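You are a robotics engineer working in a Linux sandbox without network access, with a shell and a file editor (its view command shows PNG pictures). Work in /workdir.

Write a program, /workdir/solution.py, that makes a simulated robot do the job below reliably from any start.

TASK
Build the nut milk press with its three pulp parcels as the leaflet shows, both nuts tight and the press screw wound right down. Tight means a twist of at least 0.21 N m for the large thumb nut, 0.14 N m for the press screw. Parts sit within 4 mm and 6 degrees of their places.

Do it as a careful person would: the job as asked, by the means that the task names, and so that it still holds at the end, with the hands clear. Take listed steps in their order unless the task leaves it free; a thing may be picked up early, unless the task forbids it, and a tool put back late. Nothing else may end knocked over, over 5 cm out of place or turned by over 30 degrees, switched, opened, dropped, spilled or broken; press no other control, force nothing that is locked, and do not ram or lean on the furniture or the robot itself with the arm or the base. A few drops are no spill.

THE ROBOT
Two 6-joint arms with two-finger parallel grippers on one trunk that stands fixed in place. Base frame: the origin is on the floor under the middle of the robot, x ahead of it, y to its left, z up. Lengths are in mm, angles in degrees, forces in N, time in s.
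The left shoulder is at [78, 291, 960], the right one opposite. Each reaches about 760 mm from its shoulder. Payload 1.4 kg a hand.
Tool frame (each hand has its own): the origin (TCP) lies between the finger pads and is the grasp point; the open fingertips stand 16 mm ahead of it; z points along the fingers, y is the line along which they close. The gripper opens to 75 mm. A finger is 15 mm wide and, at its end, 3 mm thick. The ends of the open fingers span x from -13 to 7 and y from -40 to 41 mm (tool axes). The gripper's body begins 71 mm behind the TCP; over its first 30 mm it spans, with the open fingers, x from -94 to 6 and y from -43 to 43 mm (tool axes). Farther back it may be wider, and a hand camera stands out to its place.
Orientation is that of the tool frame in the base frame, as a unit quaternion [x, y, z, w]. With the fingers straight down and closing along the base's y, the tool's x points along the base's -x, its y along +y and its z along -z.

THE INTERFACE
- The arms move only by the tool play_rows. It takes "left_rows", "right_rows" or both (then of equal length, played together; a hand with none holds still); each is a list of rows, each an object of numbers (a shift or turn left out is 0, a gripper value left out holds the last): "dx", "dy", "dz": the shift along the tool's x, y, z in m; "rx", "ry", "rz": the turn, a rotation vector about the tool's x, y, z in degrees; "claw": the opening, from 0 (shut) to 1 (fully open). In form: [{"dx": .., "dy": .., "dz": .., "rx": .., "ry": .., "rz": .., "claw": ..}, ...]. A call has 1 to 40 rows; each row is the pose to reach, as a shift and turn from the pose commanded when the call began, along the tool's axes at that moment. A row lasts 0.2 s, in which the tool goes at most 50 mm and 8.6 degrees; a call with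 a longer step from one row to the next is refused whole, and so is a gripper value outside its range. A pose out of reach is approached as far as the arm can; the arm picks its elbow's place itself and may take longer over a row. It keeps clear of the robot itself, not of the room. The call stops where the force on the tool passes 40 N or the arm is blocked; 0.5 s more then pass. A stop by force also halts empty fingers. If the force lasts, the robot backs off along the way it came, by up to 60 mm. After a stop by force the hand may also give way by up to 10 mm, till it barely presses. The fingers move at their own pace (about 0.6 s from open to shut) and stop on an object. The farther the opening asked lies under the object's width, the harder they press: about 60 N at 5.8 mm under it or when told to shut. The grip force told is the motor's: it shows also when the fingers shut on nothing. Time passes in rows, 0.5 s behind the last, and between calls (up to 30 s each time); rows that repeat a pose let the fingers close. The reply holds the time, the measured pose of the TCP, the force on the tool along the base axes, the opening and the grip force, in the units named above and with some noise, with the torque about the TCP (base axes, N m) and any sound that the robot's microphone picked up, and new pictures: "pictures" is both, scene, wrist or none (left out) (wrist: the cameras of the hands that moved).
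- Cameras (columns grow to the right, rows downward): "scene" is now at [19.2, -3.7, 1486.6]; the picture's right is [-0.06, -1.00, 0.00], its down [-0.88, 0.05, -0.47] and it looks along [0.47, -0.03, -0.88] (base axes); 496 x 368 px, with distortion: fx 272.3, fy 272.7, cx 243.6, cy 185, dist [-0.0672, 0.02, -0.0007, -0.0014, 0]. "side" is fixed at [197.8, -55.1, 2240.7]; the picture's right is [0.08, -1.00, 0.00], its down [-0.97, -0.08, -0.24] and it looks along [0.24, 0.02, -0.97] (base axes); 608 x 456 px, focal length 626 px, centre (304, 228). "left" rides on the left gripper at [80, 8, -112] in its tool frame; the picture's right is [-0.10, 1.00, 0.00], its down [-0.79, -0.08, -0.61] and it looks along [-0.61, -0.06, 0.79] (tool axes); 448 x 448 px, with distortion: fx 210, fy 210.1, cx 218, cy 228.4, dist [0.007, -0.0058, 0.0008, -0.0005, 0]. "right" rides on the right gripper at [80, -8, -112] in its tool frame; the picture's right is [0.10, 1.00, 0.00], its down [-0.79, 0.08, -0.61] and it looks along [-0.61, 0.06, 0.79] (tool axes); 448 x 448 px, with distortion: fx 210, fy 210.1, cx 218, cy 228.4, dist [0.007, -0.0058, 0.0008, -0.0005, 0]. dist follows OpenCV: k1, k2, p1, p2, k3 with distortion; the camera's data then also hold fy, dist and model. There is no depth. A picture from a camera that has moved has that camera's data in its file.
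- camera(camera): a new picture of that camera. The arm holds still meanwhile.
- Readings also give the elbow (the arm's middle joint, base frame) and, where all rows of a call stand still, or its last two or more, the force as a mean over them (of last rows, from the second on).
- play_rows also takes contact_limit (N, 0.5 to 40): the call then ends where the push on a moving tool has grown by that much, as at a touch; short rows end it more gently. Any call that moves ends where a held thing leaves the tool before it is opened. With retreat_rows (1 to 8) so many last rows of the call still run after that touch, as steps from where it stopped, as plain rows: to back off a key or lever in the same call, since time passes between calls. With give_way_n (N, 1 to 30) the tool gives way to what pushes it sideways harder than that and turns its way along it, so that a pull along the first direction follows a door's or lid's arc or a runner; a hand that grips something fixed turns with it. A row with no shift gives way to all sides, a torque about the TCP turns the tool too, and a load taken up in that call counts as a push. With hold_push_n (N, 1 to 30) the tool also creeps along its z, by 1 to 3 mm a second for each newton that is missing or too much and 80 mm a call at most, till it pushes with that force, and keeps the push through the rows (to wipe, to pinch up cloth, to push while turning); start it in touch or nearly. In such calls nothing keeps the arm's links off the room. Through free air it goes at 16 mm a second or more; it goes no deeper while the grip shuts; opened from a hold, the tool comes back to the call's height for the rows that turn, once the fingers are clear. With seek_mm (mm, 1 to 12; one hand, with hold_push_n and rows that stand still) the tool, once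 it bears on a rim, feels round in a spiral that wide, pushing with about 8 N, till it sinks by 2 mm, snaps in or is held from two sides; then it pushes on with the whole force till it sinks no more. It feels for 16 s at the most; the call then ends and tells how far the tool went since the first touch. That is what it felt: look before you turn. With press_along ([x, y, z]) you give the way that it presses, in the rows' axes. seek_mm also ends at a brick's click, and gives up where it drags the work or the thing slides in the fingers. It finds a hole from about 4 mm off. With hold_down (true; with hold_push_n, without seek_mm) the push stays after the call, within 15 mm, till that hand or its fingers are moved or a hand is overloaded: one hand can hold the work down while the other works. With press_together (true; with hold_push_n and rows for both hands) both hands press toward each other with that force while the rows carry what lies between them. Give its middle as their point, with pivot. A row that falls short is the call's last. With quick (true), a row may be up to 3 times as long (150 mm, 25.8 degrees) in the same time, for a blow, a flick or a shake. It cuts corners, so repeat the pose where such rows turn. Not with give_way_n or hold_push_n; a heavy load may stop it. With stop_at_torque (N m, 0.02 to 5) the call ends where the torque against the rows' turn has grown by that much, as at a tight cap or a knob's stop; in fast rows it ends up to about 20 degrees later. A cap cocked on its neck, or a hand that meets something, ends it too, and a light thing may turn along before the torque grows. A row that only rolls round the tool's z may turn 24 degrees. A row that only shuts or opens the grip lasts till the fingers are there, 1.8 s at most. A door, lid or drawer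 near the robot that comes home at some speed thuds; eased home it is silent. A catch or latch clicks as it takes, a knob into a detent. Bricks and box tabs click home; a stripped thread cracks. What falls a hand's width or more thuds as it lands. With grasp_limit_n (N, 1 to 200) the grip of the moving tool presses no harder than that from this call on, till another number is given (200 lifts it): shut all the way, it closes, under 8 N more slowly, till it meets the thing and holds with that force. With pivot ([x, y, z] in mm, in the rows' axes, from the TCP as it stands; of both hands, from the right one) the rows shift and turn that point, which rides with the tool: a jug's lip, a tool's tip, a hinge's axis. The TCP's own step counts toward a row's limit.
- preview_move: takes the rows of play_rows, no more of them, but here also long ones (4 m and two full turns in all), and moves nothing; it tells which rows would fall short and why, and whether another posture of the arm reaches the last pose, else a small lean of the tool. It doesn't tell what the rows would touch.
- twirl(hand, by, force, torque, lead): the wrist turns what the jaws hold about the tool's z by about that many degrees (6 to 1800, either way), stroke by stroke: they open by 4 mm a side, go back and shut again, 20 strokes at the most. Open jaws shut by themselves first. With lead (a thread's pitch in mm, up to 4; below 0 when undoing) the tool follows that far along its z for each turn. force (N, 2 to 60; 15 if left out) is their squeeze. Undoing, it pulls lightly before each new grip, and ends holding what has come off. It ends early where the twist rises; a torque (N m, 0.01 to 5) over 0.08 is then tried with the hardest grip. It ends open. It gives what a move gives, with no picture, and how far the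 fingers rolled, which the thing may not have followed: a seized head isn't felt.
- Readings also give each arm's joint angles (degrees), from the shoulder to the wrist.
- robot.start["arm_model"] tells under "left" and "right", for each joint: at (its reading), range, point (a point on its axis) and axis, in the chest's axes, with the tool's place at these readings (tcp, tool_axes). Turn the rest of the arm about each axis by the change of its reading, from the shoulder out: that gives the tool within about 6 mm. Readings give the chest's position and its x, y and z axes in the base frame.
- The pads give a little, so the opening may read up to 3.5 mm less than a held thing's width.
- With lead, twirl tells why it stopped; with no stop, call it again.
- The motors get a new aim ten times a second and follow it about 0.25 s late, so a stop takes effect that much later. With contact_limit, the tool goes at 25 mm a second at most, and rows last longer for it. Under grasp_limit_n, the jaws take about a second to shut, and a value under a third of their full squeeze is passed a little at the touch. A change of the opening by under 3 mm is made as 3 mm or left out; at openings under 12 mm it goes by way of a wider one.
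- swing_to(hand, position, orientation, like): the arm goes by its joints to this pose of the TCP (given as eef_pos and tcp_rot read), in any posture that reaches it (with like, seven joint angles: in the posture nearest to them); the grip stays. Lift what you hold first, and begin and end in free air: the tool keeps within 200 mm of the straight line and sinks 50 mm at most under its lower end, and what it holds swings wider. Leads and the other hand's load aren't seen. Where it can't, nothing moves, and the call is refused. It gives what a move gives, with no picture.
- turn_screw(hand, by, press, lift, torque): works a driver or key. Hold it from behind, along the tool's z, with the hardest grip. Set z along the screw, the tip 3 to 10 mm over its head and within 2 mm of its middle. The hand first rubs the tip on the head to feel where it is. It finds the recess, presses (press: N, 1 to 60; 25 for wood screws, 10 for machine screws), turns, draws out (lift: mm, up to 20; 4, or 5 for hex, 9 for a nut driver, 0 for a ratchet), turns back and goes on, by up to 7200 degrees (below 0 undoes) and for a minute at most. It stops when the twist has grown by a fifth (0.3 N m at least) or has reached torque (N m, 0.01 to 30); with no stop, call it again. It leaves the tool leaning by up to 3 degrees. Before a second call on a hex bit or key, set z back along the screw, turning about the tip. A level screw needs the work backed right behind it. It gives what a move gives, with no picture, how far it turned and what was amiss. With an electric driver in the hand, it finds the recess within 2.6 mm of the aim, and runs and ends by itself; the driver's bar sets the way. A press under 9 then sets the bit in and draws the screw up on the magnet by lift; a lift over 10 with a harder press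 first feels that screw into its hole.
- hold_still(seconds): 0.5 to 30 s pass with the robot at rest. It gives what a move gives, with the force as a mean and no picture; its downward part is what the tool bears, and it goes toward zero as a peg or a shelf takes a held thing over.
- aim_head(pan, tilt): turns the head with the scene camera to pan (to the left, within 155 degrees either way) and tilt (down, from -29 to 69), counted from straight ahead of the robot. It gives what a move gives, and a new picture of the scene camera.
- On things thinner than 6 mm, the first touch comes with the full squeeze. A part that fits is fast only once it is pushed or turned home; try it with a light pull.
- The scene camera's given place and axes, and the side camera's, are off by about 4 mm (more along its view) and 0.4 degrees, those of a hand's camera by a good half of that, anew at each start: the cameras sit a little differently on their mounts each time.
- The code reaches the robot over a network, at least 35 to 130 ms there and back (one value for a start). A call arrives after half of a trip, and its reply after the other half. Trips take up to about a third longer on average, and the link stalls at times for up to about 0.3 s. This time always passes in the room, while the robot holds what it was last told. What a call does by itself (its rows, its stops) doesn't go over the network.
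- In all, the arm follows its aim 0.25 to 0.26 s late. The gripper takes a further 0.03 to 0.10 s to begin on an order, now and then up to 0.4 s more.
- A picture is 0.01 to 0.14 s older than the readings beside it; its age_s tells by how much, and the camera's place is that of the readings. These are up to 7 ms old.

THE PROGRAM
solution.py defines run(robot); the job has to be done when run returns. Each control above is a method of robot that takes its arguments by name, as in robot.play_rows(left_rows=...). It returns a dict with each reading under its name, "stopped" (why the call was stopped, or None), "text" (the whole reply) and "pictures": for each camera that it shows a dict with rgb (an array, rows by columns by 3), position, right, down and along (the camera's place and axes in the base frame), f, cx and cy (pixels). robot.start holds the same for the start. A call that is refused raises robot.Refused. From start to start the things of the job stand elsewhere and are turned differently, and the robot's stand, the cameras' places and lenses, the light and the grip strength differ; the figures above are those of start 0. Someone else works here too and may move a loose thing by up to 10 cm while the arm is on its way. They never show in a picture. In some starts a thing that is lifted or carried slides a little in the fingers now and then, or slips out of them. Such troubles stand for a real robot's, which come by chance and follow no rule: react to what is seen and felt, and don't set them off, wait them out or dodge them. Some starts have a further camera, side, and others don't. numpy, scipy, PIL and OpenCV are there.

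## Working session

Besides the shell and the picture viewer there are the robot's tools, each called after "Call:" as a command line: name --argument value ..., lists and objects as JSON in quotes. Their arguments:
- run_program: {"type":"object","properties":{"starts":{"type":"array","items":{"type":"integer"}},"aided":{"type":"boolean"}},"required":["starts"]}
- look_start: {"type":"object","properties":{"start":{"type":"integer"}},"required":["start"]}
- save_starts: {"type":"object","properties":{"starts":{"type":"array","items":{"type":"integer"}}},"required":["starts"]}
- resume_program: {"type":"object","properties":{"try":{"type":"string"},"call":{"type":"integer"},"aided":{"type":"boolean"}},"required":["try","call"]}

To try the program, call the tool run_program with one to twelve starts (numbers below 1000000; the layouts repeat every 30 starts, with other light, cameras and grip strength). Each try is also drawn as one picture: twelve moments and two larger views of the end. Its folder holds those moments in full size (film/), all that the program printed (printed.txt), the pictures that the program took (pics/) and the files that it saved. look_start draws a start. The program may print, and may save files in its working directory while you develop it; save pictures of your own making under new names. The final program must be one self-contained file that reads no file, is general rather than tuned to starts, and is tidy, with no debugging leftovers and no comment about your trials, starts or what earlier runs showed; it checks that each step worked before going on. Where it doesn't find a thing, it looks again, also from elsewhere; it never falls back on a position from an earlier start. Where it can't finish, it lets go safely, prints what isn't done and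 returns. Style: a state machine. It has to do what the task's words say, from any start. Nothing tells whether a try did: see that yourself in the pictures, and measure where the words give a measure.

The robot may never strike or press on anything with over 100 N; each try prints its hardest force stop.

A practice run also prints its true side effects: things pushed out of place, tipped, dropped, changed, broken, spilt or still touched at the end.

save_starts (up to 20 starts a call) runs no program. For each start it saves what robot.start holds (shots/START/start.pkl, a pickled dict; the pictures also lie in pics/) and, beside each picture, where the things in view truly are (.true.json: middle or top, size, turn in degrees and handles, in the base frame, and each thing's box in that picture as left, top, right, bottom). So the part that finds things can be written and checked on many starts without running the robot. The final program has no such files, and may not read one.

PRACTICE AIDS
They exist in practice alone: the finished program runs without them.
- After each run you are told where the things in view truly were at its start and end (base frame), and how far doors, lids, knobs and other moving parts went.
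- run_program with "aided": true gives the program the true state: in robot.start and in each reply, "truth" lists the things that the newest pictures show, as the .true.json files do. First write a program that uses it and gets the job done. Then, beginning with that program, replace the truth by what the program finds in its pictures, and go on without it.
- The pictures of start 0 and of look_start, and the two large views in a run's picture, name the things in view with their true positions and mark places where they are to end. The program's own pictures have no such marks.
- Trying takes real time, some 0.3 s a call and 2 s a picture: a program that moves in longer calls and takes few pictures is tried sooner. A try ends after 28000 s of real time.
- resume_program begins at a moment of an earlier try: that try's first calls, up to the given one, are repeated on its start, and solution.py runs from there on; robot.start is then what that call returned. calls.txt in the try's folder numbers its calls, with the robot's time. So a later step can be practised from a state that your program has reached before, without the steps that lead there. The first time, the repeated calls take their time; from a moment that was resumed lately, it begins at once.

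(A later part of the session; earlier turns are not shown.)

```bash
cd /workdir; cat src/c_shapes.py src/d_wfind.py src/i_litter.py
```

```text
# ------------------------------------------------------------------ shapes of the parts and of the hand

class Shape:
    """Boxes and upright tubes, with points along their edges. The origin is under the middle."""
    SPACING = 3.0

    def __init__(self, period=180.0, skin=0.25):
        self.period = period                      # the turn after which it looks the same; 0 if round
        self.skin = skin                          # how far its solids may stand out of its true surface
        self.boxes, self.tubes = [], []
        self.points, self.tangents = np.zeros((0, 3)), np.zeros((0, 3))
        self.walls = np.zeros(0)                  # for points at a wall's foot, the height of that wall
        self.curves = np.zeros((0, 4, 3))         # points in rounded parts: middle, axis, two radii that span the arc

    def add(self, points, tangents, wall):
        self.points, self.tangents = np.vstack([self.points, points]), np.vstack([self.tangents, tangents])
        self.walls = np.r_[self.walls, np.full(len(points), wall)]
        return self

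    def line(self, a, b, wall=0, spacing=SPACING):
        a, b = np.array(a, float), np.array(b, float)
        length = np.linalg.norm(b - a)
        n = max(2, int(length / spacing))
        return self.add(a + np.outer((np.arange(n) + 0.5) / n, b - a), np.tile((b - a) / length, (n, 1)), wall)

    def path(self, corners, z, wall=0):
        for a, b in zip(corners, corners[1:]):
            self.line((*a, z), (*b, z), wall)
        return self

    def loop(self, xy, z, wall=0):
        ahead = np.roll(xy, -1, axis=0) - np.roll(xy, 1, axis=0)
        return self.add(np.c_[xy, np.full(len(xy), z)], np.pad(ahead / np.linalg.norm(ahead, axis=1)[:, None], ((0, 0), (0, 1))), wall)

    def circle(self, x, y, z, radius, wall=0):
        a = np.linspace(0, 2 * np.pi, max(16, int(2 * np.pi * radius / self.SPACING)), endpoint=False)
        return self.loop((x, y) + radius * np.c_[np.cos(a), np.sin(a)], z, wall)

    def solid(self, *bounds):
        self.boxes.append(np.array(bounds, float).reshape(3, 2))
        return self

    def box(self, y, length, width, low, high, foot=True):
        corners = [(i * length / 2, y + j * width / 2) for i, j in ((-1, -1), (1, -1), (1, 1), (-1, 1))]
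        for z in (high, low)[:1 + foot]:
            self.path(corners + corners[:1], z, high - z)
        if high - low > 30:
            for corner in corners:
                self.line((*corner, low), (*corner, high))
        return self.solid(-length / 2, length / 2, y - width / 2, y + width / 2, low, high)

    def rounded(self, a, b, first, second):
        """Part of a cylinder round the line from a to b, between two radii at right angles."""
        line = Shape().line(a, b)
        self.curves = np.vstack([self.curves, [(p, t, first, second) for p, t in zip(line.points, line.tangents)]])
        return self

    def cushion(self, length, width, height, radius, shade):
        """A box with rounded edges. Its outline is that of the lit part, above the height shade."""
        half, middle = np.diag([length, width, height - shade]) / 2 - radius * np.eye(3), np.array([0, 0, (height + shade) / 2])
        for axis, first, second in ((0, 1, 2), (1, 2, 0), (2, 0, 1)):
            for i, j in ((-1, -1), (-1, 1), (1, -1), (1, 1)):
                corner = middle + i * half[first] + j * half[second]
                self.rounded(corner - half[axis], corner + half[axis], i * radius * np.eye(3)[first], j * radius * np.eye(3)[second])
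        return self.solid(-length / 2, length / 2, -width / 2, width / 2, 0, height)

    def tube(self, x, y, inner, outer, low, high, foot=True, top=True):
        for radius, z, drawn in ((outer, high, top), (inner, high, top and inner), (outer, low, foot)):
            if drawn:
                self.circle(x, y, z, radius, high - z)
        for i, j in ((-1, -1), (-1, 1), (1, -1), (1, 1)) if high - low > 5 else ():
            self.rounded((x, y, low), (x, y, high), (i * outer, 0, 0), (0, j * outer, 0))
        self.tubes.append((x, y, inner, outer, low, high))
        return self

    def edges(self, eye):
        """Edge points, their directions and walls, with the outlines of the rounded parts as seen from eye."""
        middle, axis, first, second = self.curves.transpose(1, 0, 2)
        square = (first ** 2).sum(1)
        a, b = (((eye - middle) * radius).sum(1) / square for radius in (first, second))
        outlines, directions = [], []
        for side in (-1, 1):
            angle = np.arctan2(b, a) + side * np.arccos(np.minimum(1 / np.hypot(a, b), 1))
            on_arc = angle % (2 * np.pi) < np.pi / 2
            outlines.append((middle + np.cos(angle)[:, None] * first + np.sin(angle)[:, None] * second)[on_arc])
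            directions.append(axis[on_arc])
        points = np.vstack([self.points] + outlines)
        return points, np.vstack([self.tangents] + directions), np.pad(self.walls, (0, len(points) - len(self.walls)))

    def hides(self, eye, points):
        skin, rays = self.skin, points - eye
        rays[np.abs(rays) < 1e-9] = 1e-9
        hidden = np.zeros(len(points), bool)
        for box in self.boxes:
            a, b = (box[:, 0] + skin - eye) / rays, (box[:, 1] - skin - eye) / rays
            hidden |= np.maximum(np.minimum(a, b).max(1), 0) < np.minimum(np.maximum(a, b).min(1), 1)
        for x, y, inner, outer, low, high in self.tubes:
            a, b = (low + skin - eye[2]) / rays[:, 2], (high - skin - eye[2]) / rays[:, 2]
            first, last = np.maximum(np.minimum(a, b), 0), np.minimum(np.maximum(a, b), 1)
            off, run = eye[:2] - (x, y), rays[:, :2]
            nearest = np.clip(-(run @ off) / (run ** 2).sum(1), first, last)
            r = [np.linalg.norm(off + t[:, None] * run, axis=1) for t in (nearest, first, last)]
            hidden |= (first < last) & (r[0] < outer - skin) & (np.maximum(r[1], r[2]) > inner + skin * (inner > 0))
        return hidden

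    def pieces(self, T):
        """The corners of its boxes and tubes, when it stands at T."""
        rim = np.array([(np.cos(a), np.sin(a), 0) for a in np.arange(16) * np.pi / 8])
        tubes = [np.vstack([rim * outer + (x, y, z) for z in (low, high)]) for x, y, _, outer, low, high in self.tubes]
        return [apply(T, corners) for corners in [box_corners(box) for box in self.boxes] + tubes]

    def footprint(self, T):
        return cv2.convexHull(np.float32(np.vstack(self.pieces(T))[:, :2]))[:, 0]

    @cached_property
    def outline(self):
        """Points round its footprint, as complex numbers."""
        corners = self.footprint(np.eye(4)) @ (1, 1j)
        return np.concatenate([np.linspace(a, b, int(abs(b - a) / 20) + 1, endpoint=False) for a, b in zip(corners, np.roll(corners, 1))])

    @cached_property
    def corners(self):
        return np.vstack(self.pieces(np.eye(4)))

    @cached_property
    def surface(self):
        """Points spread over its edges."""
        return np.vstack([self.points[::2], self.curves[:, 0] + self.curves[:, 2] + self.curves[:, 3]])

    @cached_property
    def body(self):
        """Points spread over the tops and bottoms of its solids."""
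        faces = [box_corners([np.linspace(*span, 12) for span in box[:2]] + [box[2]]) for box in self.boxes]
        return np.vstack(faces + [self.corners * (share, share, 1) for share in (1, 0.5)])

    @cached_property
    def size(self):
        return np.ptp(self.corners, axis=0)


POST_X, POST_Y, RING_Y = 97.0, 28.0, -61.8
SHOULDER_Z, STUD_Z = 178.0, 212.0


def make_shapes():
    """A soft or chamfered part shows another outline in the hand than where it lies."""
    base = Shape(360).box(0, 240, 195, 0, 13.6).box(POST_Y, 158, 112, 13.6, 67.5)
    base.tube(0, RING_Y, 28.2, 31.2, 13.6, 19.4, foot=False).circle(0, RING_Y, 13.6, 28.2, wall=6)
    base.tubes += [(i * x, POST_Y + j * y, 0, 2.5, 67.5, 74) for x, y in ((74, 30), (50, 52)) for i in (-1, 1) for j in (-1, 1)]
    rack, short = Shape().box(0, 226, 56, 0, 8), Shape().box(0, 128, 56, 0, 10)
    board = Shape().box(0, 226, 56, 0, 11.5).tube(0, 0, 20.5, 23.3, 11.5, 16, foot=False)
    bar = Shape().box(0, 232, 34, 0, 14).circle(0, 0, 14, 10.6).circle(0, 0, 14, 6.4)
    for x in (-POST_X, POST_X):
        base.tube(x, POST_Y, 0, 7.3, 13.6, SHOULDER_Z, foot=False).tube(x, POST_Y, 0, 3.7, SHOULDER_Z, STUD_Z - 0.5, foot=False)
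        rack.circle(x, 0, 8, 8.4)
        board.circle(x, 0, 11.5, 8.4)
        bar.circle(x, 0, 14, 4.6)
    for y in (-19.2, -16.2, -7.4, -4.4, 4.4, 7.4, 16.2, 19.2):
        rack.line((-78, y, 8), (78, y, 8), spacing=16)
        short.line((-64, y, 10), (64, y, 10), spacing=16)
    pan = Shape(360).solid(-70, 70, -48, 48, 0, 2).solid(-70, 70, 46, 48, 0, 17).solid(-10, 10, -84, -48, 0, 2)
    for side in (-1, 1):
        for inset in (0, 2):
            x, y = side * (70 - inset), 48 - inset
            pan.path([(side * 10, -y), (x, -y), (x, y), (0, y)], 17)
            pan.line((side * (10 - inset), -48, 10.5), (side * (10 - inset), -84, 10.5))
        pan.path([(0, -84), (side * 10, -84), (side * 10, -48), (side * 70, -48), (side * 70, 48), (0, 48)], 0, 9)
        pan.solid(*sorted((side * 68, side * 70)), -48, 48, 0, 17).solid(*sorted((side * 10, side * 70)), -48, -46, 0, 17)
        pan.solid(*sorted((side * 8, side * 10)), -84, -48, 0, 10.5)
    cup = Shape(0).circle(0, 0, 36, 27.6).circle(0, 0, 36, 25.3).circle(0, 0, 0, 24.7)
    cup.tubes += [(0, 0, 0, 24.7, 0, 14), (0, 0, 25.3, 27.6, 14, 36)]
    screw = Shape(60, skin=2.7).tube(0, 0, 0, 4.8, 0, 40, top=False)
    screw.tubes.append((0, 0, 0, 24, 37.5, 55))
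    for z in (53, 40):
        screw.loop([(22.7 + 1.3 * np.cos(6 * a)) * np.array([np.cos(a), np.sin(a)]) for a in np.arange(48) * np.pi / 24], z, 53 - z)
    return {
        'base': base, 'pan': pan, 'rack': rack, 'short rack': short, 'board': board, 'bar': bar, 'screw': screw, 'cup': cup,
        'parcel': Shape(skin=2).cushion(98.5, 51.6, 16.5, 4.2, 7), 'held parcel': Shape(skin=2).cushion(98.2, 50.6, 16, 4.2, 0),
        'block': Shape(0).tube(0, 0, 0, 18.2, 0, 16), 'held block': Shape(0).tube(0, 0, 0, 17.6, 0, 16),
        'sieve': Shape(0).tube(0, 0, 25.4, 28.6, 12, 24).tube(0, 0, 22, 24.6, 0, 12, foot=False, top=False).circle(0, 0, 1.5, 16.3),
        'collar': Shape(0).tube(0, 0, 4.2, 11, 0, 8, foot=False),
        'nut': Shape(0).tube(0, 0, 4.2, 14.5, 5.8, 15).tube(0, 0, 0, 7, 0, 5.8, foot=False, top=False).circle(0, 0, 0, 4.2).circle(0, 0, 0, 7),
        'holder': Shape(0).tube(0, 0, 6.5, 19, 0, 24),
    }


SHAPES = make_shapes()

# Cross-sections of a finger, from its tip back: z, least x, greatest x, thickness.
FINGER = np.array([[16, -5.8, 5.7, 2.8], [-3, -21.5, 5, 6.6], [-11, -26, 5.3, 8.2], [-25, -35.1, 6, 12.8],
                   [-41, -60, 7, 20], [-52, -94, 7, 27], [-68, -94, 7, 28]])
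# Least and greatest x, y and z of the rails and of the motor behind them.
PALM = np.array([[[-94, 8], [-47, 47], [-102, -67]], [[-75, -14], [-31, 31], [-200, -102]]], float)


def finger_pieces(opening):
    """The corners of the convex pieces that make up both fingers."""
    return [np.array([(x, side * (opening / 2 + y), z) for z, x0, x1, thick in FINGER[i:i + 2] for x in (x0, x1) for y in (0, thick)])
            for side in (-1, 1) for i in range(len(FINGER) - 1)]


def finger_outline(opening):
    """The edges that the hand's own camera sees of the open fingers."""
    shape, seen = Shape(), FINGER - (2, 0, 0, 0)
    for side in (-1, 1):
        inner = [(x0, side * opening / 2, z) for z, x0, _, _ in seen[:4]]
        outer = [(x1, side * (opening / 2 + thick), z) for z, _, x1, thick in seen[:5]]
        corners = inner[::-1] + [(seen[0, 2], side * opening / 2, seen[0, 0])] + outer
        for a, b in zip(corners, corners[1:]):
            shape.line(a, b)
    return shape


def box_corners(box):
    return np.array([(x, y, z) for x in box[0] for y in box[1] for z in box[2]])


def camera_mount(side):
    return pose(rot('z', 90 + 5.62 * side) @ rot('x', -37.67), (79.6, 8.0 * side, -112.0))


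# ------------------------------------------------------------------ finding parts by colour and outline

class Look:
    """How many there are of a part, its outline at some height, and its tint against the table's."""

    def __init__(self, count, length, width, height, tint, spread):
        self.count, self.length, self.width, self.height = count, length, width, height
        self.tint, self.spread = np.float32(tint), np.float32(spread)


BEECH = (0.38, 0.67, 0.06), (0.4, 0.2, 0.07)
WALNUT = (-0.25, 0.55, -0.01), (0.35, 0.2, 0.06)
BRASS = (-0.1, 1.2, 0.3), (0.7, 0.5, 0.12)
STEEL = (0.55, 0.1, 0.01), (0.5, 0.12, 0.06)
LOOKS = {                               # large ones first; a width of 0 stands for a round part
    'base': Look(1, 240, 195, 20, (0, 0.81, 0.06), (0.6, 0.2, 0.08)),
    'rack': Look(2, 226, 56, 6, *BEECH),
    'board': Look(1, 226, 56, 8, *WALNUT),
    'bar': Look(1, 232, 34, 10, (0.04, 0.08, 0.28), (0.4, 0.15, 0.1)),
    'short rack': Look(1, 128, 56, 7, *BEECH),
    'parcel': Look(3, 100, 52, 12, (0.8, 0.16, 0.02), (0.22, 0.12, 0.06)),
    'pan': Look(1, 140, 96, 8, (0.43, 0.17, 0.04), (0.25, 0.1, 0.05)),
    'sieve': Look(1, 57, 0, 15, *BRASS),
    'cup': Look(1, 55, 0, 18, *STEEL),
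    'block': Look(1, 36, 0, 10, (0.15, 0.8, -0.26), (0.45, 0.35, 0.1)),
    'screw': Look(1, 46, 0, 47, *WALNUT),
    'holder': Look(1, 38, 0, 18, (0.3, 0.72, 0.06), (0.5, 0.2, 0.07)),
    'nut': Look(2, 30, 0, 10, *BRASS),
    'collar': Look(2, 22, 0, 5, *STEEL),
}


class Chart:
    """A view redrawn from above, as lightness, warmth and greenness against those of the table."""
    CELL, CORNER, CELLS = 2.5, np.array([170.0, -600.0]), (330, 640)
    GRID = CORNER + CELL * np.stack(np.meshgrid(*map(np.arange, CELLS), indexing='ij'), 2).reshape(-1, 2)
    AXES = np.float32([[1 / 3, 1, -0.5], [1 / 3, 0, 1], [1 / 3, -1, -0.5]])

    def __init__(self, view, table=None):
        self.view, self.tints = view, np.log(view.smooth + 6) @ self.AXES
        tints, seen = self.layer(0)
        middle = (np.abs(self.GRID - (500, 200)) < (230, 500)).all(1).reshape(self.CELLS)
        grey = seen & (middle if table is None else table) & (np.abs(tints[..., 1:] - (0.07, 0.02)) < (0.25, 0.08)).all(2)
        self.usable = grey.sum() > 300
        if self.usable:
            self.tints -= np.percentile(tints[grey], 40, axis=0).astype(np.float32)
            for _ in range(3):
                weight = np.exp(-0.5 * np.square(self.tints / np.float32([0.16, 0.09, 0.05])).sum(2)) * view.free
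                sums = cv2.resize(np.dstack([self.tints * weight[..., None], weight]), None, fx=0.125, fy=0.125, interpolation=cv2.INTER_AREA)
                sums = cv2.resize(cv2.GaussianBlur(sums, (0, 0), 2.5), weight.shape[::-1])
                self.tints -= sums[..., :3] / (sums[..., 3:] + 0.03)

    def layer(self, height):
        uv = self.view.pixels(np.c_[self.GRID, np.full(len(self.GRID), TABLE + height)]).reshape(*self.CELLS, 2).astype(np.float32)
        return cv2.remap(self.tints, uv, None, cv2.INTER_LINEAR), self.view.shows(uv)

    @classmethod
    def cell(cls, xy):
        return tuple(np.clip(np.round((xy - cls.CORNER) / cls.CELL), 0, np.subtract(cls.CELLS, 1)).astype(int).T)

    @staticmethod
    def bare(tints):
        lightness = np.where(tints[..., 0] > 0, 0.13, 0.3)
        return np.exp(-0.5 * ((tints[..., 0] / lightness) ** 2 + (tints[..., 1] / 0.12) ** 2 + (tints[..., 2] / 0.06) ** 2))

    def table(self):
        """The free cells of the table's top, and the outline of those that the leaflet covers."""
        tints, seen = self.layer(0)
        bare = (self.bare(tints) > 0.6) & seen
        i, j = self.cell(np.array([550.0, 200.0]))

        def span(share, middle, bridged=1):
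            share = cv2.morphologyEx(cv2.dilate(share, np.ones((5, 1))), cv2.MORPH_CLOSE, np.ones((bridged, 1)))
            off = np.nonzero(np.r_[0, share.ravel()[1:-1], 0] < 0.07)[0]
            return off[off < middle - 40].max() + 3, off[off > middle + 100].min() - 2

        rows = slice(*span(bare[:, j - 200:j + 220].mean(1), i))
        right, left = span(bare[rows].mean(0), j, 25)[0], span(bare[rows].mean(0), j)[1]
        top = np.zeros(self.CELLS, np.uint8)
        top[rows, right:min(left, right + int(TABLE_LENGTH / self.CELL))] = 1
        white = cv2.morphologyEx(top * (self.likeness(LOOKS['parcel'], tints) > 0.4), cv2.MORPH_OPEN, np.ones((2, 2)))
        outline = max(cv2.findContours(white, cv2.RETR_EXTERNAL, cv2.CHAIN_APPROX_SIMPLE)[0], key=cv2.contourArea)
        leaflet = [cv2.convexHull(outline)] if cv2.contourArea(outline) * self.CELL ** 2 > 8000 else []
        cv2.fillPoly(top, leaflet, 0)
        return top > 0, [self.CORNER + self.CELL * hull[:, 0, ::-1] for hull in leaflet]

    @staticmethod
    def likeness(look, tints):
        return np.exp(-0.5 * np.square((tints - look.tint) / look.spread).sum(-1))

    def stencil(self, look, yaw):
        """Weights that average over a part's outline, and against that over a band round it."""
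        n = int((np.hypot(look.length, look.width) / 2 + 16) / self.CELL)
        x, y = np.moveaxis(np.abs(np.stack(np.mgrid[-n:n + 1, -n:n + 1], 2) * self.CELL @ rot('z', yaw)[:2, :2]), 2, 0)
        out = np.maximum(x - look.length / 2, y - look.width / 2) if look.width else np.hypot(x, y) - look.length / 2
        inside, band = np.clip(0.5 - out / 3, 0, 1), (out > 4) & (out < 13)
        return np.float32(inside / inside.sum() - band / band.sum()) / 2

    def shadow(self, pieces, height):
        """The cells of the layer at this height in which these convex pieces show."""
        mask, eye = np.zeros(self.CELLS, np.uint8), self.view.T[:3, 3]
        for corners in pieces:
            xy = eye[:2] + (corners - eye)[:, :2] * ((eye[2] - TABLE - height) / np.maximum(eye[2] - corners[:, 2:], 20))
            cv2.fillConvexPoly(mask, cv2.convexHull(np.int32((xy - self.CORNER) / self.CELL + 0.5)[:, ::-1].copy()), 1)
        return mask > 0

    def peaks(self, look, vote, allowed):
        """The scores (1 at best) of all cells as the part's middle, and the poses on the table that score highest."""
        yaws = np.arange(0, 180, 180 if not look.width else 5 if look.length > 200 else 10)
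        scores = np.array([cv2.filter2D(np.float32(vote), -1, self.stencil(look, yaw), borderType=cv2.BORDER_CONSTANT) for yaw in yaws])
        score = scores.max(0) * allowed
        peaks = (score > 0.3) & (score == cv2.dilate(score, np.ones((2 * int((look.width or look.length) / 2 / self.CELL) + 1,) * 2)))
        return score, [flat(*(self.CORNER + self.CELL * np.array([i, j])), TABLE, yaws[scores[:, i, j].argmax()])
                       for i, j in sorted(np.argwhere(peaks), key=lambda peak: -score[tuple(peak)])[:look.count + 4]]

    def candidates(self, kind, allowed, taken, former):
        """Scores and poses at which the part may lie on the table; the former poses are among them."""
        look = LOOKS[kind]
        tints, seen = self.layer(look.height)
        like, bare = self.likeness(look, tints), self.bare(tints)
        vote = np.where(self.shadow(taken, look.height), -0.4, (like - bare) / (like + bare + 0.06) * seen)
        score, poses = self.peaks(look, vote, allowed)
        return [(score[self.cell(T[:2, 3])] * self.tint_fit(kind, T) ** 0.5, T) for T in former + poses]

    def strangers(self, kind, lift, allowed, table, others):
        """Scores and poses, so far above the table, at which something of the part's size shows that the other things don't explain."""
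        look = LOOKS[kind]
        tints, seen = self.layer(look.height + lift)
        like, usual = np.maximum(self.likeness(look, tints), 0.2), self.bare(tints)
        shadows = [self.shadow(other.shape.pieces(other.place), look.height + lift) for other in others]
        usual[np.any(shadows, axis=0)] *= 0.2
        for other, shadow in zip(others, shadows):
            usual[shadow] += 2.5 * np.sqrt(self.likeness(LOOKS[other.kind], tints[shadow]))
        score, poses = self.peaks(look, (like - usual) / (like + usual) * (seen & table), allowed)
        return [(score[self.cell(T[:2, 3])], raised(T, lift)) for T in poses]

    def tint_fit(self, kind, T):
        """How well the colour at T suits the part (0 to 1)."""
        look = LOOKS[kind]
        x, y = np.mgrid[-1:1:9j, -1:1:9j].reshape(2, -1) * 0.42
        inside = np.hypot(x, y) < 0.45
        uv = self.view.pixels(apply(T, np.c_[x * look.length, y * (look.width or look.length), 0 * x + look.height][inside]))
        tints = cv2.remap(self.tints, uv[None].astype(np.float32), None, cv2.INTER_LINEAR)[0][self.view.shows(uv)]
        return np.percentile(self.likeness(look, tints) * (1 - self.bare(tints)), 70) if len(tints) else 0.0


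def settle(views, shape, T, sigmas, blockers):
    """Lays a part's edges on those in the pictures; gives how well and how closely they match, and the pose."""
    prior = np.diag(np.square(np.multiply(sigmas, [1, 1, 1, 1, 1, 1 if shape.period else 1e-3])))
    for spread in (None, 1.6, 1.2, 0.9, 0.8):
        seen = [edges for edges in (Edges(view, shape, T, [(shape, T)] + blockers) for view in views) if len(edges) >= 8]
        if not seen:
            return 0, 0, T
        uv, _, moves = zip(*(edges.linearise(inv(edges.view.T) @ T) for edges in seen))
        if spread is None:
            T = T @ twist(best_shift(seen[0].view, uv[0], seen[0].normals, moves[0], prior))
        else:
            (offsets, trust), moves = np.hstack([edges.match(each, spread) for edges, each in zip(seen, uv)]), np.vstack(moves)
            T = T @ twist(np.linalg.solve(np.linalg.inv(prior) + moves.T @ (moves * trust[:, None]), moves.T @ (trust * offsets)))
    return trust.mean(), np.mean(trust * np.exp(-offsets ** 2)), T


# ------------------------------------------------------------------ parts that have fallen

# The angles from upright, other than none, at which a round part comes to rest.
RESTS = {'nut': (38, 90, 180), 'screw': (65, 180), 'cup': (86, 180), 'sieve': (180,), 'collar': (90,), 'block': (90,)}
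LEANS = [rot('x', across) @ rot('y', along) for across in (0, 8, -8, 16, -16, 26, -26) for along in (0, 4, -4, 8, -8, 14, -14, 22, -22)]
LOOSE = np.array([3.0, 3, 3, 4, 4, 3])


def lowered(obstacles, kind, R, point, eye):
    """The pose, turned by R, in which a part that is seen at this point bears on what lies under it."""
    shape, middle = SHAPES[kind], R @ (0, 0, LOOKS[kind].height)
    body = shape.body @ R.T - middle
    heights = TABLE - body[:, 2].min() - shape.skin + np.r_[0:40:2, 40:220:6]
    places = eye + np.outer((heights - eye[2]) / (point - eye)[2], point - eye)
    points = places[:, None] + body
    room = (points[..., 2] - obstacles.heights(points.reshape(-1, 3), 0).reshape(len(places), -1)).min(1)
    return pose(R, places[np.argmax(room > -shape.skin - 1)] - middle)


def resting_poses(obstacles, kind, T, eye):
    """The poses in which a part may have come to rest that is seen as if it stood at T."""
    point, poses = apply(T, np.array([0, 0, LOOKS[kind].height])), []
    for yaw in {'pan': (0, 180), 'screw': (0, 30)}.get(kind, (0,)):
        R = T[:3, :3] @ rot('z', yaw)
        leaning = [lowered(obstacles, kind, R @ lean, point, eye) for lean in LEANS[:1 if kind == 'screw' else None]]
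        leaning.sort(key=lambda U: apply(U, SHAPES[kind].corners.mean(0))[2])
        poses += leaning[:4] + [pose(R, eye + (point - eye) * (eye[2] - TABLE - LOOKS[kind].height) / (eye - point)[2] - (0, 0, LOOKS[kind].height))]
    return poses + [lowered(obstacles, kind, rot('z', yaw) @ rot('y', angle), point, eye)
                    for angle in RESTS.get(kind, ()) for yaw in range(0, 360 if angle < 180 else 60, 30)]


def find_fallen(world, views, thing, within):
    """Fits a part in all ways in which it may lie within this distance of its last place; gives merits and poses, the best first."""
    kind, obstacles, others = thing.kind, Obstacles(world, [thing]), [other for other in world.known if other is not thing]
    blockers = [(other.shape, other.place) for other in others]
    near = (np.linalg.norm(Chart.GRID - thing.T[:2, 3], axis=1) < within).reshape(Chart.CELLS)
    lift, found = apply(thing.T, thing.shape.corners)[:, 2].min() - TABLE, []
    for view, other in zip(views, views[::-1]):
        chart, eye = Chart(view, world.table), view.T[:3, 3]
        for score, T in chart.strangers(kind, lift, near, world.table, others)[:3] if chart.usable else ():
            fits = [settle([view, other], thing.shape, start, LOOSE * (1, 1, 1, 1 + 2 * (30 < tilt_of(start) < 150), 1, 1), blockers)
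                    for start in resting_poses(obstacles, kind, T, eye)]
            quality, closeness, T = max(fits, key=lambda fit: fit[1])
            found.append((score, quality, closeness, T))
    return sorted(found, key=lambda each: -each[0] * each[2] ** 2)
```

```bash
cd /workdir; cat src/e_world.py src/g_plan.py
```

```text
# ------------------------------------------------------------------ what is known of the scene

LYING = np.array([1.0, 1.0, 0.02, 0.01, 0.01, 1.0])        # how a thing on the table may be off, per mm or degree


class Thing:
    """A part. T is its pose in the room, or in the tool's frame while an arm holds it."""

    def __init__(self, kind, T, slots):
        self.kind, self.T, self.slots = kind, T, slots
        self.arm = None
        self.lost = False              # it is not where it was last seen
        self.fitted = False            # it has its place on the press
        self.quality = None            # how well its edges matched in the newest picture; None if not in view

    @property
    def shape(self):
        return self.arm and SHAPES.get('held ' + self.kind) or SHAPES[self.kind]

    @property
    def place(self):
        return self.arm.pose @ self.T if self.arm else self.T


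class World:
    """One Kalman filter over the poses of all things and the errors of the arms, fed with edges in pictures."""
    POINTS_PER_THING = 40

    def __init__(self):
        self.things, self.table = [], None
        self.near_edge, self.wall, self.leaflet = None, 720.0, []
        self.cov = np.zeros((0, 0))

    def allot(self, sigmas):
        n = len(self.cov)
        self.cov = np.pad(self.cov, (0, len(sigmas)))
        slots = slice(n, n + len(sigmas))
        self.forget(slots, sigmas)
        return slots

    def forget(self, slots, sigmas):
        self.cov[slots] = self.cov[:, slots] = 0
        self.cov[slots, slots] = np.diag(np.square(sigmas))

    def add(self, kind, T, doubt):
        thing = Thing(kind, T, self.allot(np.ones(6)))
        self.things.append(thing)
        self.put(thing, T, LYING * doubt)
        return thing

    def put(self, thing, T, sigmas, arm=None):
        thing.T, thing.arm, thing.lost = T, arm, False
        self.forget(thing.slots, np.multiply(sigmas, [1, 1, 1, 1, 1, 1 if thing.shape.period else 1e-3]))

    def doubt(self, things, sigmas, frame=None):
        """Allows for a shift and turn that these things have made together, in this frame or in that of the first."""
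        spread = np.zeros((len(self.cov), 6))
        for thing in things:
            link = inv(thing.T) @ (things[0].T if frame is None else frame)
            for k in range(6):
                spread[thing.slots, k] = untwist(link @ twist(np.eye(6)[k] * 0.01) @ inv(link)) * 100 * sigmas[k]
        self.cov += spread @ spread.T

    def of_kind(self, kind):
        return [thing for thing in self.things if thing.kind == kind]

    @property
    def known(self):
        return [thing for thing in self.things if not thing.lost]

    def missing(self, kind):
        return LOOKS[kind].count - sum(thing.kind == kind for thing in self.known)

    @property
    def base(self):
        return self.of_kind('base')[0]

    @property
    def press(self):
        return [self.base] + [thing for thing in self.things if thing.fitted]

    def search(self, view, head=False, doubted=()):
        """Looks in a picture for the things that are lost or not yet found, and near their places for the doubted ones."""
        for thing in doubted:
            thing.lost = True
        if not any(map(self.missing, LOOKS)):
            return
        chart = Chart(view, self.table)
        if not chart.usable:
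            return
        if self.table is None:
            self.table, self.leaflet = chart.table()
            top = Chart.GRID[self.table.ravel()]
            self.near_edge, self.wall = top[:, 0].min(), top[:, 1].max() + 4
        for oblong in (True, False):
            blockers, found = [(thing.shape, thing.place) for thing in self.known], []
            taken = [piece for shape, T in blockers for piece in shape.pieces(T)]
            for kind, look in LOOKS.items():
                former = [thing.T for thing in self.of_kind(kind) if thing.lost and not thing.fitted]
                for score, T in chart.candidates(kind, self.table, taken, former) if self.missing(kind) and bool(look.width) == oblong else ():
                    yaws = {'base': (0, 90, 180, 270), 'pan': (0, 180), 'screw': (0, 15, 30, 45)}.get(kind, (0,)) if score > 0.35 else ()
                    sigmas = LYING * [5, 5, 0.5, 1, 1, 3] * (1.8 if kind == 'base' else 1)
                    found += [(score * quality ** 2, any(gap(U, old)[0] < 12 for old in former), kind, U) for quality, _, U in
                              (settle([view], SHAPES[kind], T @ flat(0, 0, 0, yaw), sigmas, blockers) for yaw in yaws)]
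            for merit, _, kind, T in sorted(found, key=lambda each: -each[0] * (1 + 0.7 * each[1])):
                lost = [thing for thing in self.of_kind(kind) if thing.lost and (thing not in doubted or gap(thing.T, T)[0] < 130)]
                if merit > (0.3 if kind == 'collar' else 0.25) and (lost or len(self.of_kind(kind)) < LOOKS[kind].count) and self.vacant(kind, T):
                    self.found(kind, T, lost, 9 if head else 5)

    def trim_table(self):
        """The floor may look like the table: keeps to where the things show that there is table."""
        self.near_edge = max(self.near_edge, min(thing.shape.footprint(thing.T)[:, 0].min() for thing in self.things) - 28)
        self.table &= (Chart.GRID[:, 0] >= self.near_edge).reshape(Chart.CELLS)

    def best_fit(self, view, thing, starts, sigmas):
        """Fits a thing afresh from each of these poses; gives the quality, closeness and pose of the closest fit."""
        blockers = [(other.shape, other.place) for other in self.known if other is not thing]
        return max((settle([view], thing.shape, T, sigmas, blockers) for T in starts), key=lambda fit: fit[1])

    def found(self, kind, T, lost, slack):
        """Enters a find. One that is within slack of where a lost thing was only confirms that."""
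        thing = min(lost, key=lambda thing: gap(thing.T, T)[0]) if lost else self.add(kind, T, 1)
        turn = wrap(yaw_of(T) - yaw_of(thing.T), thing.shape.period) if thing.shape.period else 0
        if not lost or gap(thing.T, T)[0] > slack or abs(turn) > slack * 0.7:
            self.move(thing, flat(*T[:2, 3], TABLE, yaw_of(thing.T) + turn), slack * 0.45)
        thing.lost = thing.fitted = False

    def move(self, thing, T, doubt):
        """Sets a thing anew on the table; the base takes the fitted parts along."""
        group, motion = self.press if thing.kind == 'base' else [thing], T @ inv(thing.T)
        for each in group:
            self.put(each, motion @ each.T, LYING * 0.4)
        self.doubt(group, LYING * [doubt, doubt, 1, 1, 1, doubt / 2 * bool(thing.shape.period)])

    def vacant(self, kind, T):
        outline = SHAPES[kind].footprint(T)
        return all(cv2.intersectConvexConvex(outline, thing.shape.footprint(thing.T))[0] < 0.15 * cv2.contourArea(outline)
                   for thing in self.known if not (thing.arm or thing.fitted) and {kind, thing.kind} != {'screw', 'holder'})

    def correct(self, change, arm):
        for thing in self.things:
            thing.T = thing.T @ twist(change[thing.slots])
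        for each in arm.both:
            each.errors += change[each.slots]

    def edges(self, view, arm, things):
        places = {thing: view.T @ inv(arm.mount) @ thing.T if thing.arm is arm else thing.place for thing in self.known}
        blockers = [(thing.shape, T) for thing, T in places.items()]
        found = {}
        for thing in things:
            edges = Edges(view, thing.shape, places[thing], blockers)
            if len(edges) >= np.clip(thing.shape.size[0] / 6 * min(1, edges.scale), 8, 30) and thing.shape.size[0] * edges.scale > 9:
                found[thing] = edges
        return found

    def observe(self, view, arm, q):
        """Fits all things in a picture that the arm's camera took at the joint angles q."""
        for thing in self.things:
            thing.quality = None
            if not thing.arm:
                self.cov[thing.slots, thing.slots] += np.diag(np.square(LYING * [0.1, 0.1, 1, 1, 1, 0.04]))
        arm.age_errors(q)
        camera = np.zeros((6, len(self.cov)))
        camera[:, arm.slots] = arm.camera_derivatives(q)
        things = [thing for thing in self.known if thing.arm in (None, arm)]
        total = np.zeros(len(self.cov))

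        def step(change):
            self.correct(change, arm)
            total[:] += change
            view.T = arm.true_pose(q) @ arm.mount

        def rows(thing, edges):
            uv, by_camera, by_thing = edges.linearise(inv(arm.mount if thing.arm else view.T) @ thing.T)
            moves = (by_camera * (not thing.arm)) @ camera
            moves[:, thing.slots] = by_thing
            return uv, moves

        step(total * 0)
        seen = self.edges(view, arm, things)
        standing = [(edges, thing.T) for thing, edges in seen.items() if not thing.arm]
        if standing:
            spread = camera @ self.cov @ camera.T
            turn = locate(view, standing, spread + np.diag([1, 1, 1, 0.02, 0.02, 0.02]))
            if turn @ np.linalg.solve(spread, turn) > 25:
                arm.doubt()
            step(self.cov @ camera.T @ np.linalg.solve(camera @ self.cov @ camera.T, turn))
        for spread in (2.2, None, 2, 1.4, 1.1, 0.9, 0.8, 0.8):
            if spread in (2.2, None, 1.4):
                seen = self.edges(view, arm, things)
            if spread is None:
                for thing, edges in seen.items():
                    uv, moves = rows(thing, edges)
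                    own, shift = self.cov[thing.slots, thing.slots], np.zeros(len(total))
                    if thing.arm or not thing.fitted:
                        shift[thing.slots] = best_shift(view, uv, edges.normals, moves[:, thing.slots], own * 0.6)
                        step(shift)
                continue
            info, pull = np.zeros_like(self.cov), np.zeros(len(total))
            for thing, edges in seen.items():
                uv, moves = rows(thing, edges)
                offsets, trust = edges.match(uv, spread)
                thing.quality = trust.mean()
                noise = (0.55 / edges.scale) ** 2 + (0.3 * edges.scale) ** 2 + (0.4 * spread) ** 2
                share = min(1, self.POINTS_PER_THING * np.sqrt(thing.shape.size[0] / 100) / len(edges))
                weights = trust * share * np.clip((thing.quality - 0.45) / 0.17, 0, 1) / noise
                used = np.r_[arm.slots, thing.slots]
                info[np.ix_(used, used)] += moves[:, used].T @ (moves[:, used] * weights[:, None])
                pull += moves.T @ (weights * offsets)
            after = np.linalg.solve(np.eye(len(total)) + self.cov @ info, self.cov)
            step(after @ (pull + info @ total) - total)
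        self.cov = (after + after.T) / 2


# ------------------------------------------------------------------ keeping clear, and choosing grasps

class Hold:
    """A way to pinch a part: at (x, y), the jaws moving across the given directions, the tips down to low."""

    def __init__(self, x, y, directions, width, low, high, cost=0.0, final=True):
        self.x, self.y, self.directions, self.width, self.low, self.high = x, y, directions, width, low, high
        self.cost, self.final = cost, final        # final: good enough for setting it on the press


class Part:
    def __init__(self, weight, squeeze, holds):
        self.weight, self.squeeze, self.holds = weight, squeeze, holds


def along(places, width, low, high):
    return [Hold(x, 0, [0], width, low, high, abs(x) / 2, abs(x) <= 40) for x in sorted({*places, *np.negative(places)})]


def around(width, low, high):
    return [Hold(0, 0, [0], width, low, high)]


PARTS = {
    'cup': Part(0.4, 20, around(55, 20, 36)),
    'sieve': Part(0.4, 20, around(57, 13, 24)),
    'pan': Part(1.5, 200, [Hold(0, -67, [90, 270], 20, 1, 11)]
                + [Hold(x, y, [90, 270], 2, 4, 17, 30, False) for x in (-69, 69) for y in (-30, 0, 30)]
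                + [Hold(x, y, [0, 180], 2, 4, 17, 30, False) for x in (-40, 40) for y in (-47, 47)]),
    'short rack': Part(0.4, 200, along([0, 15, 22, 30, 50], 56, 2, 10)),
    'parcel': Part(0.6, 5, along([0, 10, 18, 25], 52, 2.5, 16)),
    'rack': Part(0.5, 200, along([0, 10, 20, 35, 60, 85], 56, 0.5, 8)),
    'board': Part(1.0, 200, along([0, 10, 20, 35, 60, 85], 56, 1, 11)),
    'block': Part(0.2, 30, around(36, 7, 16)),
    'bar': Part(1.5, 200, along([0, 20, 40, 70], 34, 2, 14)),
    'collar': Part(0.2, 30, around(22, 1, 8)),
    'nut': Part(0.5, 30, around(30, 5.5, 15)),
    'screw': Part(0.5, 30, around(45, 39, 53)),
}
TILTS = (0, 8, -8, 15, -15, 22, -22, 30, -30, 38, 45, 50, 55)


class Grasp:
    """The tool's pose in a part's frame, leaning about the line along which the jaws close."""

    def __init__(self, hold, direction, tilt):
        self.hold, self.tilt = hold, tilt
        self.opening = min(72, hold.width + 22)
        self.cost = hold.cost + abs(tilt) / 3 + (tilt / 10) ** 2
        R = tool((0, 0, 0), direction, tilt)[:3, :3]
        pad = R @ (-1.5, 0, 16 - (hold.high - hold.low) / 2)
        lowest = min((R @ (x, 0, 16))[2] for x in FINGER[0, 1:3])
        self.T = pose(R, (hold.x - pad[0], hold.y - pad[1], hold.low - lowest))

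    def as_held(self, thing):
        grasp = copy(self)
        grasp.T = inv(thing.T)
        return grasp


GRASPS = {kind: sorted((Grasp(hold, direction, tilt) for hold in part.holds for direction in hold.directions for tilt in TILTS),
                       key=lambda grasp: grasp.cost) for kind, part in PARTS.items()}


def turns(kind, T):
    """The poses that look the same as T."""
    return [T @ flat(0, 0, 0, yaw) for yaw in np.arange(0, 360, SHAPES[kind].period or 15)]


def grid_in(box, step):
    axes = [np.linspace(low, high, int((high - low) / step) + 2) for low, high in box]
    points = np.array(np.meshgrid(*axes)).reshape(3, -1).T
    return points[((points == box[:, 0]) | (points == box[:, 1])).any(1)]


def finger_points():
    points = []
    for z in np.r_[16:-20:-3, -20:-68:-6]:
        x0, x1, thick = (np.interp(-z, -FINGER[:, 0], column) for column in FINGER[:, 1:].T)
        points += [(x, y, z) for x in np.linspace(x0, x1, int((x1 - x0) / 7) + 2) for y in np.linspace(0, thick, int(thick / 12) + 2)]
    return np.array(points)


# Room to keep beside and under the fingers, the hand and the axis of the arm.
TIGHT = (2, -1), (4, 3), (36, 34)
EASY = (2, -1), (12, 8), (36, 34)
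NARROW = (4, 6), (4, 5), (36, 34)
ROOMY = (12, 14), (14, 14), (46, 46)


class Obstacles:
    """Height maps of the scene, widened by several margins."""
    CELL, CORNER, CELLS = 2.0, np.array([-300.0, -1000.0]), (700, 1050)
    FINGER = finger_points()
    CAMERA = grid_in(np.array([[-12, 12], [-12, 12], [-22, 2]], float), 11)
    PALM = np.vstack([grid_in(PALM[0], 10), grid_in(np.array([[-10, 70], [-8, 8], [-130, -118]], float), 10)])

    def __init__(self, world, without=(), extra=()):
        self.wall = world.wall
        self.prisms = [(box_corners([(-300, 135), (-450, 450), (0,)])[:, :2], 895.0),
                       (box_corners([(-300, 1100), (self.wall, 1100), (0,)])[:, :2], 2000.0)]
        self.prisms += [(outline, TABLE + 330) for outline in world.leaflet]
        for shape, T in [(thing.shape, thing.T) for thing in world.known if not thing.arm and thing not in without] + list(extra):
            self.prisms += [(corners[:, :2], corners[:, 2].max()) for corners in shape.pieces(T)]
        self.prisms.sort(key=lambda prism: prism[1])
        self.maps = {}

    def heights(self, points, margin):
        if margin not in self.maps:
            heights = self.maps[margin] = np.full(self.CELLS, TABLE, np.float32)
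            for outline, top in self.prisms:
                hull = cv2.convexHull(np.round((outline - self.CORNER)[:, ::-1] / self.CELL * 16).astype(np.int32))
                cv2.fillConvexPoly(heights, hull, float(top), shift=4)
                cv2.polylines(heights, [hull], True, float(top), max(1, int(2 * margin / self.CELL)), shift=4)
        i = np.clip(np.round((points[:, :2] - self.CORNER) / self.CELL), 0, np.subtract(self.CELLS, 1)).astype(int)
        return self.maps[margin][i[:, 0], i[:, 1]]

    def above(self, points, margin, clearance):
        return (points[:, 2] >= self.heights(points, margin) + clearance).all()

    def allow(self, arm, q, opening, margins=TIGHT, load=None, T=None):
        """Whether fingers, hand, forearm and load are clear at q."""
        T = arm.true_pose(q) if T is None else T
        half = self.FINGER + (0, opening / 2, 0)
        if not self.above(apply(T, np.vstack([half, half * (1, -1, 1)])), *margins[0]) or not arm.spares_body(T):
            return False
        if not self.above(apply(T, np.vstack([self.PALM, apply(arm.mount, self.CAMERA)])), *margins[1]):
            return False
        if load and not self.above(apply(T @ load.T, load.shape.surface), *margins[0]):
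            return False
        _, points, axes = chain(arm.root, q)
        balls = [points[2] + (points[3] - points[2]) * share for share in np.linspace(0, 1, 8)]
        balls += [points[4], points[4] - 58 * axes[4], apply(T, np.array([-44, 0, -128.0]))]
        return points[3:, 1].max() < self.wall - 95 and self.above(np.array(balls), *margins[2])


def strain(q):
    """A cost that grows near the joints' limits."""
    return np.sum(np.maximum(0, (5, 5, 20, 8, 12, 16) - room_of(q)) ** 2) / 20 + abs(q[5]) / 30 + abs(q[4]) / 10


def best_pose(arm, obstacles, grasp, places, rise, snug=False):
    """The cost and the best of these poses of a part at which the arm can hold it so and lift it straight up."""
    found = []
    for T in places:
        q = inverse(arm.root, T @ grasp.T)
        if within_limits(q, -3):
            failures = sum(np.all(np.less(gap(raised(T @ grasp.T, rise), U), (40, 10))) for U in arm.shunned)
            found.append((strain(q) + 12 * failures, failures, T))
    opening, best = grasp.hold.width + 10 if snug else grasp.opening, None
    for _, failures, T in sorted(found, key=lambda each: each[0]):
        q, high = (arm.solve(raised(T @ grasp.T, height), 1.5, rounds=1) for height in (0, rise))
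        if q is not None and high is not None:
            cost = max(strain(q), strain(high) / 2) + 12 * failures
            if obstacles.allow(arm, q, opening, EASY, T=T @ grasp.T):
                return cost, T
            if not best and obstacles.allow(arm, q, opening, T=T @ grasp.T):
                best = cost + 25, T
    return best


def route(arm, obstacles, goal, opening):
    """Corners in joint space that lead to the goal: up from both ends, swung and drawn in as far as needed, and across."""
    tucked = inverse(arm.root, tool(arm.root + (290, 0, 85), 0, 12))

    def passable(a, b):
        n = int(np.max(np.abs(b - a) / (2, 2, 3, 5, 6, 8))) + 1
        return all(obstacles.allow(arm, a + (b - a) * i / n, opening, margins, arm.held) for i in range(n + 1))

    def exits(q):
        climb, found = [q], []
        while len(climb) < 13 and (top := arm.solve(raised(arm.true_pose(q), 20 * len(climb)), rounds=1)) is not None:
            climb.append(top)
        for n in sorted({*range(0, len(climb), 2), len(climb) - 1}):
            for swing in swings:
                path = climb[:n + 1] + [climb[n] + (swing, 0, 0, 0, 0, 0)]
                inner = last = climb[n]
                for share in (0, 0.3, 0.6, 1):
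                    last, inner = inner, path[-1] + share * (tucked - path[-1]) * (0, 1, 1, 1, 1, 0)
                    if not passable(last, inner):
                        break
                    found.append((20 * n + 300 * share + 10 * abs(swing), path + [inner]))
        return found

    for margins, swings in ((ROOMY, [0]), (ROOMY, [-12, 0, 12]), (NARROW, [-12, 0, 12])):
        if passable(arm.q, goal):
            return [arm.q, goal]
        outs, backs = exits(arm.q), exits(goal)
        for _, out, back in sorted(((a + b, out, back) for a, out in outs for b, back in backs), key=lambda pair: pair[0]):
            if passable(out[-1], back[-1]):
                return out + back[::-1]


def options(arm, obstacles, grasps, places, rise, snug=False, most=None):
    """The cheapest of these grasps with which the arm holds a part at one of the places, as {grasp: (cost, place)}."""
    found = {}
    if min(np.linalg.norm(T[:2, 3] - arm.root[:2]) for T in places) < 790:
        for grasp in grasps:
            best = best_pose(arm, obstacles, grasp, places, rise, snug)
            if best:
                found[grasp] = (grasp.cost + best[0], best[1])
                if len(found) == most:
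                    break
    return dict(sorted(found.items(), key=lambda item: item[1][0]))


def covered(outlines):
    """The cells of the chart that lie within these convex outlines."""
    mask = np.zeros(Chart.CELLS, np.uint8)
    for outline in outlines:
        cv2.fillConvexPoly(mask, np.int32((outline - Chart.CORNER)[:, ::-1] / Chart.CELL * 16), 1, shift=4)
    return mask > 0


def distances(free):
    return cv2.distanceTransform(np.uint8(free), cv2.DIST_L2, 5) * Chart.CELL


class Floor:
    """How far each spot of the table is from the nearest thing, kept outline or edge."""

    def __init__(self, world, without=(), kept=()):
        outlines = [thing.shape.footprint(thing.T) for thing in world.things if not thing.arm and thing not in without]
        self.room = distances(np.pad(world.table & ~covered(outlines + list(kept)), 1))[1:-1, 1:-1]

    def spots(self, kind):
        """Free places for a part, and the least and the mean room round each."""
        shape = SHAPES[kind]
        xy = np.mgrid[200:760:14, -420:860:14].reshape(2, -1).T
        xy = xy[self.room[Chart.cell(xy)] > shape.size[:2].min() / 2 + 14]
        places = np.array([flat(x, y, TABLE, yaw) for x, y in xy for yaw in range(0, int(shape.period) or 1, 15)]).reshape(-1, 4, 4)
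        outline = shape.outline
        points = np.einsum('nij,kj->nki', places[:, :2, :2], np.c_[outline.real, outline.imag]) + places[:, None, :2, 3]
        room = self.room[Chart.cell(points.reshape(-1, 2))].reshape(len(places), len(outline))
        free = room.min(1) > 17
        return places[free], room[free].min(1), room[free].mean(1)
```

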